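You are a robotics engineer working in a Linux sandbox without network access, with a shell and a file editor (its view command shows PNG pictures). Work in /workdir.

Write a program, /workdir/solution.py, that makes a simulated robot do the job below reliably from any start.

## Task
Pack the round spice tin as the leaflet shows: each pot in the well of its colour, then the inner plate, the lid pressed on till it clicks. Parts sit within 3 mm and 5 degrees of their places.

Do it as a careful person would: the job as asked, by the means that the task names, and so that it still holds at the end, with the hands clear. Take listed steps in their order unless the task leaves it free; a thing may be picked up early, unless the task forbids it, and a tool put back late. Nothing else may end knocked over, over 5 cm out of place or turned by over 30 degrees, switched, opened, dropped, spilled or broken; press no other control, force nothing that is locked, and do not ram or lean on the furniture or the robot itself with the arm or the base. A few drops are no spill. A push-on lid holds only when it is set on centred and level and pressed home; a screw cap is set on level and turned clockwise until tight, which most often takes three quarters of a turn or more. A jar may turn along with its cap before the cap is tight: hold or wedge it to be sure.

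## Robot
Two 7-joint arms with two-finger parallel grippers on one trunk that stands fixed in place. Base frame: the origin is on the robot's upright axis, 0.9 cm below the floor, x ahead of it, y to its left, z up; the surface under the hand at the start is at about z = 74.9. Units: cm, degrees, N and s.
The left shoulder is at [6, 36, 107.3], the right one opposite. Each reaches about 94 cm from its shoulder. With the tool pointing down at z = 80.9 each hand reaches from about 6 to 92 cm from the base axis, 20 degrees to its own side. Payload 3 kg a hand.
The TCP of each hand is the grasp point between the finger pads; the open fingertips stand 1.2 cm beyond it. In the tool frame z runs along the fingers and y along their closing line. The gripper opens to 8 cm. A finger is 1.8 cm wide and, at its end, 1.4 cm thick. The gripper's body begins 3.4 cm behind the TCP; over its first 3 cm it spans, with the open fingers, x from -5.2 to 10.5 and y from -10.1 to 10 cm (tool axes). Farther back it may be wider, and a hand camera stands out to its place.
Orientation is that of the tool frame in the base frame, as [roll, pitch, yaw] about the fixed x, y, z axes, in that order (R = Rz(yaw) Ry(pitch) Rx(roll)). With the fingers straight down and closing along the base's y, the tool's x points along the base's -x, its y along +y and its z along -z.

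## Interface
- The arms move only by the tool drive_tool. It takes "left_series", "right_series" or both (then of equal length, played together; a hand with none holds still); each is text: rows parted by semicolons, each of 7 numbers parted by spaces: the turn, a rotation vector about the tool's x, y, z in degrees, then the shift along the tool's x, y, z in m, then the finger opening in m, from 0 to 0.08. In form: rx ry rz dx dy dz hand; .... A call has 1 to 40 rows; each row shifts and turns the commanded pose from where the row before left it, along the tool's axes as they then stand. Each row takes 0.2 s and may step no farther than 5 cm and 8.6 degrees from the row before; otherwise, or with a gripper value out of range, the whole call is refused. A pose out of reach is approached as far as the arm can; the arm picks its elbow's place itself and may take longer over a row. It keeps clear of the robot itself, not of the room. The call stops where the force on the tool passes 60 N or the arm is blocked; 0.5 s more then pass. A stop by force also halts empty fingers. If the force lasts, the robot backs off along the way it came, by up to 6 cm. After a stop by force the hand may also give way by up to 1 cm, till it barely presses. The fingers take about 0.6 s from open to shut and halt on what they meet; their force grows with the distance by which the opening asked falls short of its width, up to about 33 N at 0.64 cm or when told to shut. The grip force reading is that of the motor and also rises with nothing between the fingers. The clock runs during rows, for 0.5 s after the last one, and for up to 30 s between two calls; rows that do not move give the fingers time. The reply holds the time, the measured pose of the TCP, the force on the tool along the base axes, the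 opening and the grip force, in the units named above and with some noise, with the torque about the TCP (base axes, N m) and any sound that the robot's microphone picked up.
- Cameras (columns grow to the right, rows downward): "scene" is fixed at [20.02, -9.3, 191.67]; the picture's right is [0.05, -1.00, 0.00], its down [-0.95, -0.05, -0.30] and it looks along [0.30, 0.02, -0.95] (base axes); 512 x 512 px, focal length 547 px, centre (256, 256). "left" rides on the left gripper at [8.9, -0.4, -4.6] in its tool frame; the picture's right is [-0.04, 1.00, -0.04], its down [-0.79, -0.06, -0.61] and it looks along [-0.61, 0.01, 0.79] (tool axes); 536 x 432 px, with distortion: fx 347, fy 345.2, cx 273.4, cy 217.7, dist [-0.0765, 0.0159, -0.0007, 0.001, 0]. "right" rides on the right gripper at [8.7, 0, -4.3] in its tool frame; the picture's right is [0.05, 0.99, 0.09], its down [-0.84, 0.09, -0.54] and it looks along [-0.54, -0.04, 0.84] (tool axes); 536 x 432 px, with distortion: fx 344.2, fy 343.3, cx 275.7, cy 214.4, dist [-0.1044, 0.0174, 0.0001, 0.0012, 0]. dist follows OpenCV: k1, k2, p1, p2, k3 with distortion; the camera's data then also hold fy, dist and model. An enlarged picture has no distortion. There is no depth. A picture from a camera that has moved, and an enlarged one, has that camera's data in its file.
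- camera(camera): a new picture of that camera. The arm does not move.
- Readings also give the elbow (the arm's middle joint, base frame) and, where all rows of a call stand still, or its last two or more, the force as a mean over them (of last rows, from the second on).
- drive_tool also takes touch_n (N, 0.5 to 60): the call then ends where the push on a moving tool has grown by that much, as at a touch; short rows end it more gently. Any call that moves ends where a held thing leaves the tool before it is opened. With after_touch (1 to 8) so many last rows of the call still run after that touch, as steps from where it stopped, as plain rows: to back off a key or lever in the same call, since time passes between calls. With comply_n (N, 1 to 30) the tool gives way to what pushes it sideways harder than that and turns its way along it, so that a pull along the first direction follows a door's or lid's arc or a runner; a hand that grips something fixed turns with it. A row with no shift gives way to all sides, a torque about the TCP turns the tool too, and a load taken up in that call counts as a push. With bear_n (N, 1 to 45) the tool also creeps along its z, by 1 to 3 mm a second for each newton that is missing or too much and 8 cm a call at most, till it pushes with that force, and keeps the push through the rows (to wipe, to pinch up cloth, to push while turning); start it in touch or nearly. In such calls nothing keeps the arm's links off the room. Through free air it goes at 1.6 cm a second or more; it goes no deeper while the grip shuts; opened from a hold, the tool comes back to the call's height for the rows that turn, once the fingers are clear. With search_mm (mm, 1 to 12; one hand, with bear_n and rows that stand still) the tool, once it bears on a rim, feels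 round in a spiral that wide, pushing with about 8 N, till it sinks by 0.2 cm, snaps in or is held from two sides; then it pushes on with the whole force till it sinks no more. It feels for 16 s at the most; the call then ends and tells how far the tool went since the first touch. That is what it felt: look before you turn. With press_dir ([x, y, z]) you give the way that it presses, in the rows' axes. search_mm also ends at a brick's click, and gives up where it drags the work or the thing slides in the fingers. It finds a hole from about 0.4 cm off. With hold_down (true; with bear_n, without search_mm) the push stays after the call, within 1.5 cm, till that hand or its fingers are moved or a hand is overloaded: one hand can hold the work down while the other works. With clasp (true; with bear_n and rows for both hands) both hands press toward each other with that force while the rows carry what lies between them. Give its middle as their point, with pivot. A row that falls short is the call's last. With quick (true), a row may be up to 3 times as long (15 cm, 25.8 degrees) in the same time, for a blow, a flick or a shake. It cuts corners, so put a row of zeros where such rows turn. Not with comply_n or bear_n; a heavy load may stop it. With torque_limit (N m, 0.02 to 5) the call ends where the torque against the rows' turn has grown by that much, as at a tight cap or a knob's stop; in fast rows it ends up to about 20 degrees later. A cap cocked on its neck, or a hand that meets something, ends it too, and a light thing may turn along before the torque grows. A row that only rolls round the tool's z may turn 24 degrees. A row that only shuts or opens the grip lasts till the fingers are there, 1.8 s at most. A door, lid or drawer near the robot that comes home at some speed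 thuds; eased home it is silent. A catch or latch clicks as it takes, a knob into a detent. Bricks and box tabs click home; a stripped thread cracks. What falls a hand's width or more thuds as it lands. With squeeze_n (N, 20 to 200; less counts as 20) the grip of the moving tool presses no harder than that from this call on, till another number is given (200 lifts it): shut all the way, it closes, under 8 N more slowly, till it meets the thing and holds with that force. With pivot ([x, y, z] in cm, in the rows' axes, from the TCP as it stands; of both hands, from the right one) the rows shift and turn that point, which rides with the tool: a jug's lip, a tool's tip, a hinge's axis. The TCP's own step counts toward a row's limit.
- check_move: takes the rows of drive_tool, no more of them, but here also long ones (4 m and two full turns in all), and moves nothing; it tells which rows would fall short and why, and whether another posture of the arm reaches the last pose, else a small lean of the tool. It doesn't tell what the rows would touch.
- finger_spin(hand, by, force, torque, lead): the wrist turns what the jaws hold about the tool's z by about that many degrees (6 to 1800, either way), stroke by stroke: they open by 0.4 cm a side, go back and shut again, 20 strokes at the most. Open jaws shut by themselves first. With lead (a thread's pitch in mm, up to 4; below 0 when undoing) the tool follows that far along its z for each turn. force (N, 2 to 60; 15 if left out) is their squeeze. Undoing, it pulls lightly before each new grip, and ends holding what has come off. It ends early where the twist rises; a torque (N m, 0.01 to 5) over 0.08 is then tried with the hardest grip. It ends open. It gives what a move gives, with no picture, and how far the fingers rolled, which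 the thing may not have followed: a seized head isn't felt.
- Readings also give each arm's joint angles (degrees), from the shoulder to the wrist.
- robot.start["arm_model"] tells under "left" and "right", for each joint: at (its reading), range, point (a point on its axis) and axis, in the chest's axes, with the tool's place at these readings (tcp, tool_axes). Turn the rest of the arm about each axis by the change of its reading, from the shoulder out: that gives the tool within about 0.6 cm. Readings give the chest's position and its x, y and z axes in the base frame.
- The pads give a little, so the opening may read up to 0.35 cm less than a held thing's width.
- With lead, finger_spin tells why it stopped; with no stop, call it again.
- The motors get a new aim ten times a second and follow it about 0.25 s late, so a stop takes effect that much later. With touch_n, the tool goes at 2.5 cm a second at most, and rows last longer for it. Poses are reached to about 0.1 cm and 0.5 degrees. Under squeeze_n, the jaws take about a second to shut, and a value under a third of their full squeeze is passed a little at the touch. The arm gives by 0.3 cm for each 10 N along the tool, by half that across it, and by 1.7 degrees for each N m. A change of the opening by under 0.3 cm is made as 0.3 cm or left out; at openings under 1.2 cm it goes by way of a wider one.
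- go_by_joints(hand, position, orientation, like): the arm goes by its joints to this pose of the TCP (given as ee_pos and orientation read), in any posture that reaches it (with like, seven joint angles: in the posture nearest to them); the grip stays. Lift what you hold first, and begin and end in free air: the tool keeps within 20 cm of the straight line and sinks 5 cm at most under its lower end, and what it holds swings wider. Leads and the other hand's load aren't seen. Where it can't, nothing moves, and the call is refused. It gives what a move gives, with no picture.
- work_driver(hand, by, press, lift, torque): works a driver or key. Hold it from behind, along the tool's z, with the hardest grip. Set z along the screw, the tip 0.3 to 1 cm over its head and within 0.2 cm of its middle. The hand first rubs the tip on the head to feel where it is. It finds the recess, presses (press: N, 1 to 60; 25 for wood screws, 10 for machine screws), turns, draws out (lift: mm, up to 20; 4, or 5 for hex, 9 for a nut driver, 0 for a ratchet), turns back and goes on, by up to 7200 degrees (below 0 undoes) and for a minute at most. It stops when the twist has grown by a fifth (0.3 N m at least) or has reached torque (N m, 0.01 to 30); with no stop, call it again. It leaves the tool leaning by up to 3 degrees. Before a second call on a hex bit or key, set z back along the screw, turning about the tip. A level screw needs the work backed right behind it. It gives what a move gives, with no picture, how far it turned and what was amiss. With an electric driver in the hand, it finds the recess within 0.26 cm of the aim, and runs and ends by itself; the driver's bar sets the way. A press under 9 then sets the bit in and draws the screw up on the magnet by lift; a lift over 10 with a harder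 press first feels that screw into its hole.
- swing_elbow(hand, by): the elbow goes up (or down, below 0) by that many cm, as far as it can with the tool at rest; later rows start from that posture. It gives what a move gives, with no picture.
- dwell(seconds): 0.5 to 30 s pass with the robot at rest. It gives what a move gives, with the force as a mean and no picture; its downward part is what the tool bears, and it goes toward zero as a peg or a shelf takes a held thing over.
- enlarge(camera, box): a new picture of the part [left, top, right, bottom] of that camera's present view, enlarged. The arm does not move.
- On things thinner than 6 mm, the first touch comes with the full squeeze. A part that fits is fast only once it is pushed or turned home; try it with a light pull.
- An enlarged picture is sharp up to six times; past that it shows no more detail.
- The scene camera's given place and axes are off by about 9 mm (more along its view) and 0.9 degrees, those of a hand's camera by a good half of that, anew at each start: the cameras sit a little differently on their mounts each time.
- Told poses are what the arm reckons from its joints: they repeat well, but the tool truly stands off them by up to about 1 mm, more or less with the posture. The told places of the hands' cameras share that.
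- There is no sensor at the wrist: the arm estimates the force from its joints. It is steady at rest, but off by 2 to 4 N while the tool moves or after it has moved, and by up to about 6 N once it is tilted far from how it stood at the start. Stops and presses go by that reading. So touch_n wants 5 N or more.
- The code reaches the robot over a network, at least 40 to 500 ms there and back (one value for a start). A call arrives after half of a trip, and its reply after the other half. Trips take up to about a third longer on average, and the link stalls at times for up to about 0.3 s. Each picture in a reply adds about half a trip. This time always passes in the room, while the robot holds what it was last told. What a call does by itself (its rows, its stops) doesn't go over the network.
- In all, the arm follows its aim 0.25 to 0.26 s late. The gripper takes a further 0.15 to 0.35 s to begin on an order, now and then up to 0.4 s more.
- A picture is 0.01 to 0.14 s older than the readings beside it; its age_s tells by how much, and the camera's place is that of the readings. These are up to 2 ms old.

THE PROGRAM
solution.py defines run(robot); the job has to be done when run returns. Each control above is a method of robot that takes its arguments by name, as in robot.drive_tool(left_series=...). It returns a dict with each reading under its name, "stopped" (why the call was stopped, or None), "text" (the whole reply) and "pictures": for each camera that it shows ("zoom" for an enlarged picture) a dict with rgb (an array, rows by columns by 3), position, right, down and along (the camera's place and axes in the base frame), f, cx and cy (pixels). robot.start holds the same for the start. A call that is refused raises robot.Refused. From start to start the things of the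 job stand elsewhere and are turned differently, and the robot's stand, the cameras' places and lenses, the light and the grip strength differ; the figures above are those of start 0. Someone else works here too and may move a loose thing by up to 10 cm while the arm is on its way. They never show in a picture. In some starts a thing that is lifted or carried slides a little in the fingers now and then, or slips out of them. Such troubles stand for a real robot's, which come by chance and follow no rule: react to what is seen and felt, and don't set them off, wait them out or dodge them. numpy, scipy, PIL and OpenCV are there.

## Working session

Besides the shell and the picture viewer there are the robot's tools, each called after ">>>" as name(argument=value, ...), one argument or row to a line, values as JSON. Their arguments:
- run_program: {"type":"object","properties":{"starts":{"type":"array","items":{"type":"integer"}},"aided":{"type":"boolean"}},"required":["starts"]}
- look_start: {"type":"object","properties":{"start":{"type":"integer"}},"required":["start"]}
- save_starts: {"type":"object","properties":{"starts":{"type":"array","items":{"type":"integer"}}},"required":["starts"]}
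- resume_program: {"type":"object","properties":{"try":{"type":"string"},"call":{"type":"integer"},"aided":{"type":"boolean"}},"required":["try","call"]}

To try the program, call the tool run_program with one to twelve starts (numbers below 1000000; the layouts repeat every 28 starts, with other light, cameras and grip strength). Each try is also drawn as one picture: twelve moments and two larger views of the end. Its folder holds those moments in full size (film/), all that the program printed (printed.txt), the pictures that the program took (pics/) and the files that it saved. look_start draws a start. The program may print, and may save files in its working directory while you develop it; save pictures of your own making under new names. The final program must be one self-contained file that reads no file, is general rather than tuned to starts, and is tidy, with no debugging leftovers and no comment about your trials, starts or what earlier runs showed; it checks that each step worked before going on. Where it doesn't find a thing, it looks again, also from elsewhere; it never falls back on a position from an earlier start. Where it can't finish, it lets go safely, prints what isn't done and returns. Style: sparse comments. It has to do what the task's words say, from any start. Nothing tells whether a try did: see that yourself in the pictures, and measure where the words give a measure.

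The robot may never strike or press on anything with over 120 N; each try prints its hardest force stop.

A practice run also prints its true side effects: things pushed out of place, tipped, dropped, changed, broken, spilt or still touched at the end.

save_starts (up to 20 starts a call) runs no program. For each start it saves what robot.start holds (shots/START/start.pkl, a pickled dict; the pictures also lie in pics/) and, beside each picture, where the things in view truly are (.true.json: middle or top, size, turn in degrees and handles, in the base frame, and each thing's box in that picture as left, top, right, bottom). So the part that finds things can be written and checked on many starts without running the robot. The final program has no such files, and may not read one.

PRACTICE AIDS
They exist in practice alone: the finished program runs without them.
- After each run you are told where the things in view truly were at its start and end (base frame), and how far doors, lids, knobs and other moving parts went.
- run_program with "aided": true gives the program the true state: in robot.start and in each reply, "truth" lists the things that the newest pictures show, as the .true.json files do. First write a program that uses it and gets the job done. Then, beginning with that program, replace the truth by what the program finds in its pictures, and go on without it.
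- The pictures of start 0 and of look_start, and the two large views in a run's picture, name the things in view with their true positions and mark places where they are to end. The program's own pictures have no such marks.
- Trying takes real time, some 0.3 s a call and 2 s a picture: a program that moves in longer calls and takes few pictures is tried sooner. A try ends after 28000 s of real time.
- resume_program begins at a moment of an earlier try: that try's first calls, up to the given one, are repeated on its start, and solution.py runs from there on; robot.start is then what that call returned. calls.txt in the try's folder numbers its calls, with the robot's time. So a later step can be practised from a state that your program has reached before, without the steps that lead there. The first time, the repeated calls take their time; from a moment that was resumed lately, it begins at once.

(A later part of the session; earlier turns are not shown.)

>>> run_program(
  starts=[20,21,22,23,24,25,28,29,30,31,32,33],
  aided=true,
)

```text
start 20: the program ran to its end; ended at 740 s after 308 calls; force stops 0; side effects: none; picture: runs/015_start20/film.png
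truly, at the start (base frame, cm): round spice tin middle [54.0, -15.0, 78.0], turned -3.0 degrees; rock salt pot middle [66.0, -60.5, 76.3], turned -150.0 degrees; fennel pot middle [87.7, -52.0, 76.3], turned 96.0 degrees; chilli pot middle [74.7, -47.2, 76.3], turned -129.0 degrees; turmeric pot middle [76.7, 10.4, 76.3], turned -123.0 degrees; mustard pot middle [77.8, -19.1, 76.3], turned 168.0 degrees; salt pot middle [74.3, -10.4, 76.3], turned -173.0 degrees; ajwain pot middle [77.6, 2.1, 76.3], turned 111.0 degrees; brass inner plate middle [49.5, -38.6, 74.7], turned 26.0 degrees; spice tin lid middle [56.5, 10.1, 75.2], turned 13.0 degrees
truly, at the end (base frame, cm): round spice tin middle [54.0, -15.0, 78.0], turned -4.0 degrees; spice tin lid middle [54.0, -15.0, 83.4], turned -4.0 degrees
pink pot: it slipped out of the fingers; looking again
black pot: it slipped out of the fingers; looking again
plate: it slipped out of the fingers; looking again
The tin is packed and its lid has clicked.

start 21: the program ran to its end; ended at 755 s after 360 calls; force stops 0; side effects: none; picture: runs/015_start21/film.png
truly, at the start (base frame, cm): round spice tin middle [55.1, 10.2, 78.0], turned 22.0 degrees; mustard pot middle [40.0, 46.1, 76.3], turned 99.0 degrees; rock salt pot middle [74.1, -21.4, 76.3], turned -141.0 degrees; chilli pot middle [76.1, 55.0, 76.3], turned -88.0 degrees; ajwain pot middle [93.2, 39.4, 76.3], turned -73.0 degrees; turmeric pot middle [74.0, 20.8, 76.3], turned -126.0 degrees; salt pot middle [58.9, -35.8, 76.3], turned 34.0 degrees; fennel pot middle [68.8, -34.1, 76.3], turned -82.0 degrees; brass inner plate middle [60.7, 37.9, 74.8], turned 58.0 degrees; spice tin lid middle [54.9, -16.0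, 75.3], turned 170.0 degrees; pepper mill middle [71.8, -1.5, 82.7], turned -63.0 degrees; kitchen roll middle [56.4, 62.9, 85.2], turned -32.0 degrees
truly, at the end (base frame, cm): round spice tin middle [55.2, 10.2, 78.0], turned 22.0 degrees; spice tin lid middle [55.2, 10.2, 83.1], turned -160.0 degrees
pink pot: it slipped out of the fingers; looking again
white pot: it slipped out of the fingers; looking again
lid: it slipped out of the fingers; looking again
The tin is packed and its lid has clicked.

start 22: the program ran to its end; ended at 665 s after 298 calls; force stops 0; side effects: none; picture: runs/015_start22/film.png
truly, at the start (base frame, cm): round spice tin middle [69.6, -14.2, 77.3], turned -84.0 degrees; ajwain pot middle [84.8, -8.2, 75.7], turned 127.0 degrees; rock salt pot middle [85.8, 14.4, 75.7], turned 116.0 degrees; chilli pot middle [70.0, -56.0, 75.7], turned 166.0 degrees; turmeric pot middle [85.2, -41.9, 75.7], turned 93.0 degrees; salt pot middle [83.5, -29.8, 75.7], turned 84.0 degrees; mustard pot middle [72.9, 35.2, 75.7], turned -49.0 degrees; fennel pot middle [61.3, 30.9, 75.7], turned -122.0 degrees; brass inner plate middle [54.3, 10.8, 74.2], turned 151.0 degrees; spice tin lid middle [64.1, -39.6, 74.7], turned 91.0 degrees
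truly, at the end (base frame, cm): round spice tin middle [69.6, -14.2, 77.3], turned -84.0 degrees; brass inner plate middle [69.6, -14.2, 80.1], turned 105.0 degrees; spice tin lid middle [69.6, -14.2, 82.4], turned 123.0 degrees
pink pot: it slipped out of the fingers; looking again
green pot: it slipped out of the fingers; looking again
black pot: it slipped out of the fingers; looking again
plate: it slipped out of the fingers; looking again
The tin is packed and its lid has clicked.

start 23: the program ran to its end; ended at 685 s after 247 calls; force stops 0; side effects: none; picture: runs/015_start23/film.png
truly, at the start (base frame, cm): round spice tin middle [55.2, 17.9, 79.1], turned 162.0 degrees; mustard pot middle [48.8, -30.4, 77.4], turned -61.0 degrees; rock salt pot middle [71.0, 14.2, 77.4], turned 120.0 degrees; chilli pot middle [75.2, 24.3, 77.4], turned -45.0 degrees; salt pot middle [84.5, 41.6, 77.4], turned 2.0 degrees; ajwain pot middle [89.4, -20.1, 77.4], turned -135.0 degrees; turmeric pot middle [65.8, -32.8, 77.4], turned 152.0 degrees; fennel pot middle [82.7, 49.9, 77.4], turned 34.0 degrees; brass inner plate middle [58.1, -9.6, 75.9], turned -25.0 degrees; spice tin lid middle [57.5, 40.5, 76.4], turned -170.0 degrees; vacuum flask middle [45.5, 61.5, 88.1], turned 172.0 degrees; steel tumbler middle [71.2, 60.9, 79.5], turned -109.0 degrees
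truly, at the end (base frame, cm): round spice tin middle [55.2, 17.9, 79.1], turned 162.0 degrees; mustard pot middle [55.2, 18.1, 78.0], turned -17.0 degrees; rock salt pot middle [71.0, 14.2, 77.4], turned 120.0 degrees; chilli pot middle [61.0, 15.9, 78.0], turned -132.0 degrees; salt pot middle [56.4, 11.9, 78.0], turned -93.0 degrees; ajwain pot middle [89.4, -20.1, 77.4], turned -135.0 degrees; turmeric pot middle [65.8, -32.8, 77.4], turned 152.0 degrees; fennel pot middle [82.7, 49.9, 77.4], turned 34.0 degrees; brass inner plate middle [58.1, -9.6, 75.9], turned -25.0 degrees; spice tin lid middle [57.5, 40.5, 76.4], turned -170.0 degrees
red pot: it slipped out of the fingers; looking again
red pot: the fingers missed it; looking again
red pot: it isn't where it was; looking again
red pot: the fingers missed it; looking again
red pot: the fingers missed it; looking again
red pot: the fingers missed it; looking again
red pot: it isn't where it was; looking again
red pot: it isn't where it was; looking again
red pot: the fingers missed it; looking again
red pot: the fingers missed it; looking again
Stopped: the red pot won't go in.
Not packed: red pot, pink pot, yellow pot, green pot, brown pot, plate, lid.

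start 24: the program ran to its end; ended at 943 s after 420 calls; force stops 0; side effects: none; picture: runs/015_start24/film.png
truly, at the start (base frame, cm): round spice tin middle [68.9, 2.7, 78.6], turned -112.0 degrees; salt pot middle [84.9, -31.1, 77.0], turned -8.0 degrees; rock salt pot middle [81.4, -40.7, 77.0], turned 49.0 degrees; chilli pot middle [91.4, 42.3, 77.0], turned -21.0 degrees; fennel pot middle [88.1, 6.6, 77.0], turned 9.0 degrees; ajwain pot middle [66.7, -48.8, 77.0], turned 122.0 degrees; turmeric pot middle [82.4, 22.3, 77.0], turned 57.0 degrees; mustard pot middle [81.9, -20.7, 77.0], turned 58.0 degrees; brass inner plate middle [57.1, 26.8, 75.4], turned -129.0 degrees; spice tin lid middle [62.2, -24.3, 75.9], turned 85.0 degrees
truly, at the end (base frame, cm): round spice tin middle [68.9, 2.8, 78.6], turned -112.0 degrees; brass inner plate middle [68.9, 2.8, 81.4], turned -149.0 degrees; spice tin lid middle [68.9, 2.8, 83.7], turned 151.0 degrees
green pot: it slipped out of the fingers; looking again
red pot: it slipped out of the fingers; looking again
black pot: it slipped out of the fingers; looking again
yellow pot: it slipped out of the fingers; looking again
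lid: it slipped out of the fingers; looking again
The tin is packed and its lid has clicked.

start 25: the program ran to its end; ended at 781 s after 288 calls; force stops 0; side effects: md mustard was dropped, not set down; picture: runs/015_start25/film.png
truly, at the start (base frame, cm): round spice tin middle [55.2, -13.5, 77.8], turned -45.0 degrees; mustard pot middle [73.5, 4.7, 76.2], turned 67.0 degrees; fennel pot middle [61.4, -53.1, 76.2], turned 145.0 degrees; chilli pot middle [84.4, 23.2, 76.2], turned -114.0 degrees; turmeric pot middle [46.8, 35.6, 76.2], turned 133.0 degrees; ajwain pot middle [77.2, 17.3, 76.2], turned -52.0 degrees; salt pot middle [65.8, -45.0, 76.2], turned -170.0 degrees; rock salt pot middle [75.5, -49.3, 76.2], turned -45.0 degrees; brass inner plate middle [40.2, -38.5, 74.6], turned -176.0 degrees; spice tin lid middle [49.6, 14.6, 75.2], turned -94.0 degrees; steel tumbler middle [23.2, -55.6, 78.3], turned 63.0 degrees; kitchen roll middle [65.1, 32.0, 85.1], turned -36.0 degrees
truly, at the end (base frame, cm): round spice tin middle [55.2, -13.5, 77.8], turned -45.0 degrees; mustard pot middle [55.2, -13.5, 76.7], turned 51.0 degrees; fennel pot middle [61.4, -53.1, 76.2], turned 145.0 degrees; chilli pot middle [84.4, 23.2, 76.2], turned -114.0 degrees; turmeric pot middle [51.2, 27.0, 76.0], turned -123.0 degrees; ajwain pot middle [77.2, 17.3, 76.2], turned -52.0 degrees; salt pot middle [65.8, -45.0, 76.2], turned -170.0 degrees; rock salt pot middle [75.5, -49.3, 76.2], turned -45.0 degrees; brass inner plate middle [40.2, -38.5, 74.6], turned -176.0 degrees; spice tin lid middle [49.6, 14.6, 75.2], turned -94.0 degrees
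black pot: it slipped out of the fingers; looking again
yellow pot: it slipped out of the fingers; looking again
yellow pot: the right arm stopped short; looking again
yellow pot: the fingers missed it; looking again
yellow pot: the right arm stopped short; looking again
yellow pot: it isn't where it was; looking again
yellow pot: the right arm stopped short; looking again
yellow pot: the right arm stopped short; looking again
yellow pot: the right arm stopped short; looking again
yellow pot: the right arm stopped short; looking again
yellow pot: the right arm stopped short; looking again
Stopped: the yellow pot won't go in.
Not packed: red pot, pink pot, yellow pot, green pot, brown pot, white pot, plate, lid.

start 28: the program ran to its end; ended at 1037 s after 440 calls; force stops 0; side effects: none; picture: runs/015_start28/film.png
truly, at the start (base frame, cm): round spice tin middle [45.2, -3.0, 78.9], turned 166.0 degrees; ajwain pot middle [85.9, 26.9, 77.3], turned 169.0 degrees; rock salt pot middle [53.6, -18.2, 77.3], turned -69.0 degrees; chilli pot middle [51.8, -26.1, 77.3], turned -144.0 degrees; turmeric pot middle [67.6, 7.5, 77.3], turned -164.0 degrees; salt pot middle [65.5, 39.1, 77.3], turned 150.0 degrees; mustard pot middle [71.3, -9.9, 77.3], turned 161.0 degrees; fennel pot middle [84.0, 35.1, 77.3], turned 171.0 degrees; brass inner plate middle [46.1, 23.9, 75.8], turned 89.0 degrees; spice tin lid middle [75.1, -41.8, 76.3], turned 4.0 degrees; vacuum flask middle [39.2, 45.1, 88.1], turned 44.0 degrees
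truly, at the end (base frame, cm): round spice tin middle [44.3, -2.8, 78.9], turned 163.0 degrees; brass inner plate middle [44.2, -2.8, 81.6], turned 62.0 degrees; spice tin lid middle [44.3, -2.8, 83.7], turned 53.0 degrees; vacuum flask middle [39.0, 46.2, 88.1], turned 42.0 degrees
brown pot: it isn't where it was; looking again
yellow pot: it slipped out of the fingers; looking again
green pot: it slipped out of the fingers; looking again
white pot: it slipped out of the fingers; looking again
plate: it slipped out of the fingers; looking again
plate: the fingers missed it; looking again
plate: the fingers missed it; looking again
plate: the fingers missed it; looking again
plate: the fingers missed it; looking again
plate: it isn't where it was; looking again
plate: the fingers missed it; looking again
The tin is packed and its lid has clicked.

start 29: the program did not end by itself; ended at 122 s after 54 calls; force stops 0; side effects: none; picture: runs/015_start29/film.png
truly, at the start (base frame, cm): round spice tin middle [57.5, 16.6, 78.6], turned 84.0 degrees; mustard pot middle [78.5, 24.7, 76.9], turned 39.0 degrees; fennel pot middle [76.6, 46.4, 76.9], turned -61.0 degrees; chilli pot middle [59.6, 51.8, 76.9], turned -120.0 degrees; turmeric pot middle [82.8, 0.8, 76.9], turned -58.0 degrees; ajwain pot middle [80.3, -16.6, 76.9], turned -55.0 degrees; salt pot middle [69.8, -21.5, 76.9], turned -162.0 degrees; rock salt pot middle [79.3, 15.7, 76.9], turned 39.0 degrees; brass inner plate middle [68.1, -7.1, 75.3], turned 12.0 degrees; spice tin lid middle [47.7, 41.7, 75.9], turned 99.0 degrees; washing-up liquid middle [36.5, 63.5, 85.5], turned 14.0 degrees
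truly, at the end (base frame, cm): round spice tin middle [57.5, 16.6, 78.6], turned 84.0 degrees; mustard pot middle [78.5, 24.7, 76.9], turned 39.0 degrees; fennel pot middle [76.6, 46.4, 76.9], turned -61.0 degrees; chilli pot middle [59.6, 51.8, 76.9], turned -120.0 degrees; turmeric pot middle [82.8, 0.8, 76.9], turned -58.0 degrees; ajwain pot middle [80.3, -16.6, 76.9], turned -55.0 degrees; salt pot middle [69.8, -21.5, 76.9], turned -162.0 degrees; rock salt pot middle [79.3, 15.7, 76.9], turned 39.0 degrees; brass inner plate middle [68.1, -7.1, 75.3], turned 12.0 degrees; spice tin lid middle [47.7, 41.7, 75.9], turned 99.0 degrees; leaflet middle [100.3, 18.3, 87.4], turned -76.0 degrees

start 30: the program ran to its end; ended at 694 s after 330 calls; force stops 0; side effects: none; picture: runs/015_start30/film.png
truly, at the start (base frame, cm): round spice tin middle [62.7, -17.4, 78.1], turned -95.0 degrees; fennel pot middle [59.7, -65.5, 76.4], turned -118.0 degrees; salt pot middle [78.0, -19.6, 76.4], turned 110.0 degrees; chilli pot middle [44.9, -60.9, 76.4], turned 59.0 degrees; mustard pot middle [75.5, 14.9, 76.4], turned 109.0 degrees; ajwain pot middle [93.6, -39.2, 76.4], turned -111.0 degrees; turmeric pot middle [77.5, 6.8, 76.4], turned 148.0 degrees; rock salt pot middle [81.1, -37.0, 76.4], turned 51.0 degrees; brass inner plate middle [55.1, 10.4, 74.8], turned 127.0 degrees; spice tin lid middle [61.6, -40.8, 75.3], turned 71.0 degrees; vacuum flask middle [37.2, -47.8, 87.0], turned -103.0 degrees
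truly, at the end (base frame, cm): round spice tin middle [62.7, -17.4, 78.1], turned -95.0 degrees; brass inner plate middle [62.8, -17.5, 81.1], turned 86.0 degrees; spice tin lid middle [62.7, -17.4, 83.4], turned 90.0 degrees; vacuum flask middle [37.2, -47.8, 87.0], turned -103.0 degrees
red pot: it slipped out of the fingers; looking again
white pot: it slipped out of the fingers; looking again
brown pot: it slipped out of the fingers; looking again
plate: it slipped out of the fingers; looking again
The tin is packed and its lid has clicked.

start 31: the program did not end by itself; ended at 441 s after 203 calls; force stops 0; side effects: none; picture: runs/015_start31/film.png
truly, at the start (base frame, cm): round spice tin middle [56.2, -1.4, 77.3], turned 20.0 degrees; mustard pot middle [69.5, 28.9, 75.7], turned -73.0 degrees; rock salt pot middle [77.8, -9.8, 75.7], turned 105.0 degrees; chilli pot middle [82.5, -39.4, 75.7], turned -53.0 degrees; salt pot middle [57.7, -39.5, 75.7], turned -38.0 degrees; ajwain pot middle [71.4, 21.6, 75.7], turned -70.0 degrees; turmeric pot middle [73.3, -27.2, 75.7], turned 84.0 degrees; fennel pot middle [80.1, 29.2, 75.7], turned -69.0 degrees; brass inner plate middle [58.1, -26.2, 74.2], turned 96.0 degrees; spice tin lid middle [48.6, 29.4, 74.8], turned 75.0 degrees; vacuum flask middle [76.4, 8.2, 86.5], turned -141.0 degrees; steel tumbler middle [47.3, -50.3, 77.9], turned 89.0 degrees; pepper mill middle [72.3, 44.7, 82.2], turned -115.0 degrees; leaflet middle [96.2, -7.9, 86.0], turned -92.0 degrees
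truly, at the end (base frame, cm): round spice tin middle [56.2, -1.4, 77.3], turned 20.0 degrees; mustard pot middle [56.2, -1.4, 76.3], turned -110.0 degrees; rock salt pot middle [61.7, 1.0, 76.3], turned 126.0 degrees; chilli pot middle [57.2, 4.4, 76.3], turned -18.0 degrees; salt pot middle [51.7, 2.4, 76.3], turned 130.0 degrees; ajwain pot middle [71.4, 21.6, 75.7], turned -70.0 degrees; turmeric pot middle [73.3, -27.2, 75.7], turned 84.0 degrees; fennel pot middle [80.1, 29.2, 75.7], turned -69.0 degrees; brass inner plate middle [58.1, -26.2, 74.2], turned 96.0 degrees; spice tin lid middle [48.6, 29.4, 74.8], turned 75.0 degrees; steel tumbler middle [47.3, -50.3, 77.9], turned 89.0 degrees
white pot: it slipped out of the fingers; looking again
red pot: it isn't where it was; looking again
pink pot: it slipped out of the fingers; looking again

start 32: the program ran to its end; ended at 849 s after 303 calls; force stops 0; side effects: none; picture: runs/015_start32/film.png
truly, at the start (base frame, cm): round spice tin middle [55.9, 0.2, 77.5], turned 94.0 degrees; salt pot middle [88.4, -32.4, 75.9], turned 43.0 degrees; rock salt pot middle [54.9, 34.1, 75.9], turned 167.0 degrees; chilli pot middle [84.7, -19.4, 75.9], turned -65.0 degrees; fennel pot middle [81.3, 43.9, 75.9], turned -144.0 degrees; ajwain pot middle [74.0, -0.6, 75.9], turned 29.0 degrees; turmeric pot middle [69.6, -42.2, 75.9], turned 14.0 degrees; mustard pot middle [85.2, -1.4, 75.9], turned -115.0 degrees; brass inner plate middle [75.0, 26.6, 74.4], turned 97.0 degrees; spice tin lid middle [68.5, -25.1, 74.9], turned 76.0 degrees; kitchen roll middle [45.0, 47.0, 84.9], turned -173.0 degrees
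truly, at the end (base frame, cm): round spice tin middle [55.9, 0.3, 77.5], turned 95.0 degrees; salt pot middle [55.8, 0.2, 76.5], turned -171.0 degrees; rock salt pot middle [54.9, 34.1, 75.9], turned 167.0 degrees; chilli pot middle [84.7, -19.4, 75.9], turned -65.0 degrees; fennel pot middle [45.0, -26.1, 75.9], turned 19.0 degrees; ajwain pot middle [74.0, -0.6, 75.9], turned 29.0 degrees; turmeric pot middle [69.6, -42.2, 75.9], turned 14.0 degrees; mustard pot middle [85.2, -1.4, 75.9], turned -115.0 degrees; brass inner plate middle [75.0, 26.6, 74.4], turned 97.0 degrees; spice tin lid middle [68.5, -25.1, 74.9], turned 76.0 degrees
green pot: it slipped out of the fingers; looking again
green pot: it slipped out of the fingers; looking again
green pot: the hand met something; looking again
green pot: the hand met something; looking again
green pot: the hand met something; looking again
green pot: the hand met something; looking again
green pot: the left arm stopped short; looking again
Stopped: the green pot won't go in.
Not packed: red pot, pink pot, yellow pot, green pot, brown pot, black pot, plate, lid.

start 33: the program ran to its end; ended at 1635 s after 688 calls; force stops 0; side effects: none; picture: runs/015_start33/film.png
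truly, at the start (base frame, cm): round spice tin middle [61.0, 0.7, 77.9], turned 98.0 degrees; salt pot middle [58.9, 50.2, 76.1], turned -175.0 degrees; rock salt pot middle [77.4, -6.1, 76.1], turned 178.0 degrees; chilli pot middle [76.7, 32.9, 76.1], turned -137.0 degrees; fennel pot middle [67.7, -38.2, 76.1], turned 177.0 degrees; ajwain pot middle [77.2, -33.8, 76.1], turned 29.0 degrees; turmeric pot middle [69.7, 14.4, 76.1], turned 71.0 degrees; mustard pot middle [47.0, -40.0, 76.1], turned -119.0 degrees; brass inner plate middle [50.0, 27.8, 74.5], turned -98.0 degrees; spice tin lid middle [60.2, -22.4, 75.1], turned 99.0 degrees
truly, at the end (base frame, cm): round spice tin middle [61.0, 0.7, 77.9], turned 98.0 degrees; salt pot middle [60.9, 0.8, 76.8], turned 166.0 degrees; rock salt pot middle [60.2, 7.1, 76.8], turned 148.0 degrees; chilli pot middle [55.1, 3.2, 76.8], turned -157.0 degrees; fennel pot middle [55.9, -3.1, 76.8], turned -174.0 degrees; ajwain pot middle [77.2, -33.8, 76.1], turned 29.0 degrees; turmeric pot middle [69.7, 14.4, 76.1], turned 71.0 degrees; mustard pot middle [66.1, -1.9, 76.9], turned -80.0 degrees; brass inner plate middle [50.0, 27.8, 74.5], turned -98.0 degrees; spice tin lid middle [60.2, -22.4, 75.1], turned 99.0 degrees
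white pot: it slipped out of the fingers; looking again
black pot: it slipped out of the fingers; looking again
black pot: the hand met something; looking again
black pot: it isn't where it was; looking again
black pot: the hand met something; looking again
black pot: the fingers missed it; looking again
black pot: it isn't where it was; looking again
black pot: it isn't where it was; looking again
black pot: the hand met something; looking again
black pot: the hand met something; looking again
black pot: it isn't where it was; looking again
Stopped: the black pot won't go in.
Not packed: yellow pot, brown pot, black pot, plate, lid.
```

```bash
cd /workdir; free -m; cat /sys/fs/cgroup/memory.max /sys/fs/cgroup/memory.peak /sys/fs/cgroup/memory.events 2>/dev/null; for s in 29 31; do ls runs/015_start$s; tail -3 runs/015_start$s/printed.txt; tail -3 runs/015_start$s/calls.txt | cut -c1-200; done; grep -lE "hardest|leant|blocked" runs/015*/log.txt; for s in 23 25 32; do echo == $s; grep -E "INJECT|fallen|grasp|TROUBLE|relay" runs/015_start$s/log.txt | cut -c1-130 | awk '/INJECT/{f=1} f' | head -22; done
```

```text
               total        used        free      shared  buff/cache   available
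Mem:            3983         361        3248          13         602        3622
Swap:              0           0           0
calls.txt
film
film.png
pics
printed.txt
solution.py
52 115.0 s go_by_joints
53 122.2 s drive_tool
54 122.3 s camera
calls.txt
film
film.png
pics
printed.txt
solution.py
white pot: it slipped out of the fingers; looking again
red pot: it isn't where it was; looking again
pink pot: it slipped out of the fingers; looking again
201 437.3 s camera
202 441.0 s drive_tool
203 441.1 s camera
runs/015_start28/log.txt
== 23
104 INJECT red [4.07 -0.38 15.33]
107 TROUBLE red it slipped out of the fingers
117  fallen red 3 1.00 0.47 [62.04 16.13 77.64] 44.22 err[-0.74 0.04 1.49] tilt 150
117 grasp red 12.38 left 6.17 [-0.01 -0.00 -1.00] [0.71 0.00 -0.71] 1.46 0.00 0.00 False
123 TROUBLE red the fingers missed it
133  fallen red 3 1.06 0.49 [61.93 16.12 77.50] 42.66 err[-0.79 -0.05 1.40] tilt 150
133 grasp red 12.96 left -170.89 [0.05 0.01 -1.00] [-0.64 -0.00 -0.77] 1.46 0.00 0.00 False
137 TROUBLE red it isn't where it was
146  fallen red 3 1.05 0.45 [61.97 16.10 77.49] 42.78 err[-0.76 -0.04 1.38] tilt 150
146 grasp red 29.31 right 198.78 [0.57 0.04 -0.82] [-0.14 -0.00 -0.99] 1.46 4.73 0.00 False
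153 TROUBLE red the fingers missed it
163  fallen red 3 1.09 0.45 [61.88 16.23 77.44] 41.83 err[-0.80 -0.05 1.36] tilt 150
163 grasp red 20.96 right 49.28 [0.33 -0.34 -0.88] [0.57 0.00 -0.82] 1.46 4.48 0.00 False
169 TROUBLE red the fingers missed it
179  fallen red 3 1.07 0.45 [61.88 16.16 77.50] 42.31 err[-0.83 0.02 1.41] tilt 150
179 grasp red 49.87 right -3.01 [-0.23 0.18 -0.96] [0.82 -0.00 -0.57] 1.46 4.17 0.00 False
185 TROUBLE red the fingers missed it
195  fallen red 3 1.08 0.45 [61.87 16.23 77.40] 41.46 err[-0.79 -0.05 1.33] tilt 150
195 grasp red 34.70 right 216.41 [0.16 -0.29 -0.94] [-0.64 -0.00 -0.77] 1.46 4.23 0.00 False
199 TROUBLE red it isn't where it was
210  fallen red 3 1.09 0.43 [61.85 16.21 77.48] 41.49 err[-0.82 -0.03 1.41] tilt 150
210 grasp red 52.72 right 179.93 [0.01 0.17 -0.99] [-0.64 0.00 -0.77] 1.46 0.06 0.00 False
== 25
 71 INJECT black [0.03 -0.03 15.00]
 74 TROUBLE black it slipped out of the fingers
 86  fallen black 3 1.12 0.75 [55.08 -13.64 74.17] 2.39 err[-0.01 -0.14 -0.01] tilt 0
 86 grasp yellow 9.26 left -0.70 [0.00 0.00 -1.00] [0.00 0.00 -1.00] 1.42 0.00 0.00 True
 96 TROUBLE yellow it slipped out of the fingers
106  fallen yellow 3 0.79 0.45 [50.86 27.63 75.68] 52.14 err[-0.02 -1.05 1.12] tilt 140
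114  fallen yellow 3 0.85 0.46 [57.16 -7.42 73.94] 13.49 err[5.74 -34.38 0.29] tilt 140
144  fallen yellow 2 0.28 0.33 [92.69 -77.29 77.57] 170.97 err[42.01 -104.32 -1.01] tilt 140
150  fallen yellow 2 0.49 0.64 [22.44 -56.16 77.69] 170.65 err[-28.15 -82.59 -0.90] tilt 140
155 TROUBLE yellow the right arm stopped short
165  fallen yellow 3 1.18 0.41 [50.90 27.68 75.49] 52.47 err[0.06 -1.02 0.92] tilt 140
165 grasp yellow 2.54 left -78.97 [-0.02 0.79 -0.61] [-0.00 -0.00 -1.00] 1.42 1.56 0.00 True
171 TROUBLE yellow the fingers missed it
183  fallen yellow 3 1.06 0.39 [51.63 26.53 74.08] 11.76 err[0.07 -0.84 0.54] tilt 139
192  fallen yellow 3 0.87 0.50 [57.16 -7.49 73.79] 12.17 err[5.45 -34.64 0.24] tilt 139
222  fallen yellow 2 0.29 0.37 [92.75 -77.35 77.47] 168.20 err[41.69 -104.84 -0.99] tilt 139
226  fallen yellow 2 0.47 0.44 [23.89 -55.56 79.71] 151.42 err[-26.17 -82.19 1.50] tilt 139
231 TROUBLE yellow the right arm stopped short
242  fallen yellow 3 1.04 0.41 [51.65 26.51 74.10] 11.82 err[0.06 -0.82 0.57] tilt 139
242 grasp yellow 1.06 right 54.96 [0.16 0.13 -0.98] [0.00 0.00 -1.00] 1.42 0.08 0.00 True
245 TROUBLE yellow it isn't where it was
247 TROUBLE yellow the right arm stopped short
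== 32
115 INJECT green [-0.52 3.79 14.96]
118 TROUBLE green it slipped out of the fingers
128  fallen green 3 0.78 0.66 [56.17 5.31 78.50] 139.69 err[0.01 -0.11 0.19] tilt 140
134  fallen green 3 0.82 0.72 [56.16 5.30 78.50] 139.74 err[0.01 -0.10 0.19] tilt 140
134 grasp green 157.39 right 116.40 [0.00 0.00 -1.00] [-0.56 0.32 0.76] 5.58 78.37 0.00 False
141 TROUBLE green the hand met something
152  fallen green 3 0.78 0.68 [56.19 5.33 78.48] 139.73 err[-0.08 -0.10 0.17] tilt 140
152 grasp green 164.37 left 7.59 [0.00 0.00 -1.00] [0.50 0.42 0.76] 6.00 81.13 0.00 False
157 TROUBLE green the hand met something
166  fallen green 3 0.78 0.63 [56.21 5.33 78.48] 139.95 err[-0.04 -0.10 0.16] tilt 140
172  fallen green 3 0.81 0.62 [56.21 5.30 78.51] 139.80 err[-0.03 -0.10 0.19] tilt 140
203  fallen green 2 0.47 0.26 [47.95 47.24 80.20] 165.90 err[-6.51 40.51 1.38] tilt 140
203 grasp green 158.50 left -63.88 [0.00 0.00 -1.00] [0.56 -0.32 0.76] 5.52 73.50 0.00 False
208 TROUBLE green the hand met something
217  fallen green 3 0.78 0.68 [56.20 5.36 78.51] 139.39 err[-0.08 -0.07 0.21] tilt 140
217 grasp green 153.69 left -162.26 [0.00 0.00 -1.00] [-0.42 -0.50 0.76] 6.14 79.32 0.00 False
222 TROUBLE green the hand met something
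231  fallen green 3 0.79 0.70 [56.19 5.35 78.50] 139.54 err[-0.09 -0.10 0.20] tilt 140
231 grasp green 193.16 right 98.27 [0.00 0.00 -1.00] [-0.42 0.50 0.76] 6.15 82.90 0.00 False
239  relay 4.47 [44.28 19.20 77.92] -20.63 124.50
257  fallen green 3 0.97 0.70 [43.42 19.49 77.87] 141.06 err[0.07 0.04 0.12] tilt 140
257 grasp green 52.90 right 48.61 [-0.04 0.20 -0.98] [0.71 -0.00 0.71] 5.29 40.08 0.00 False
```

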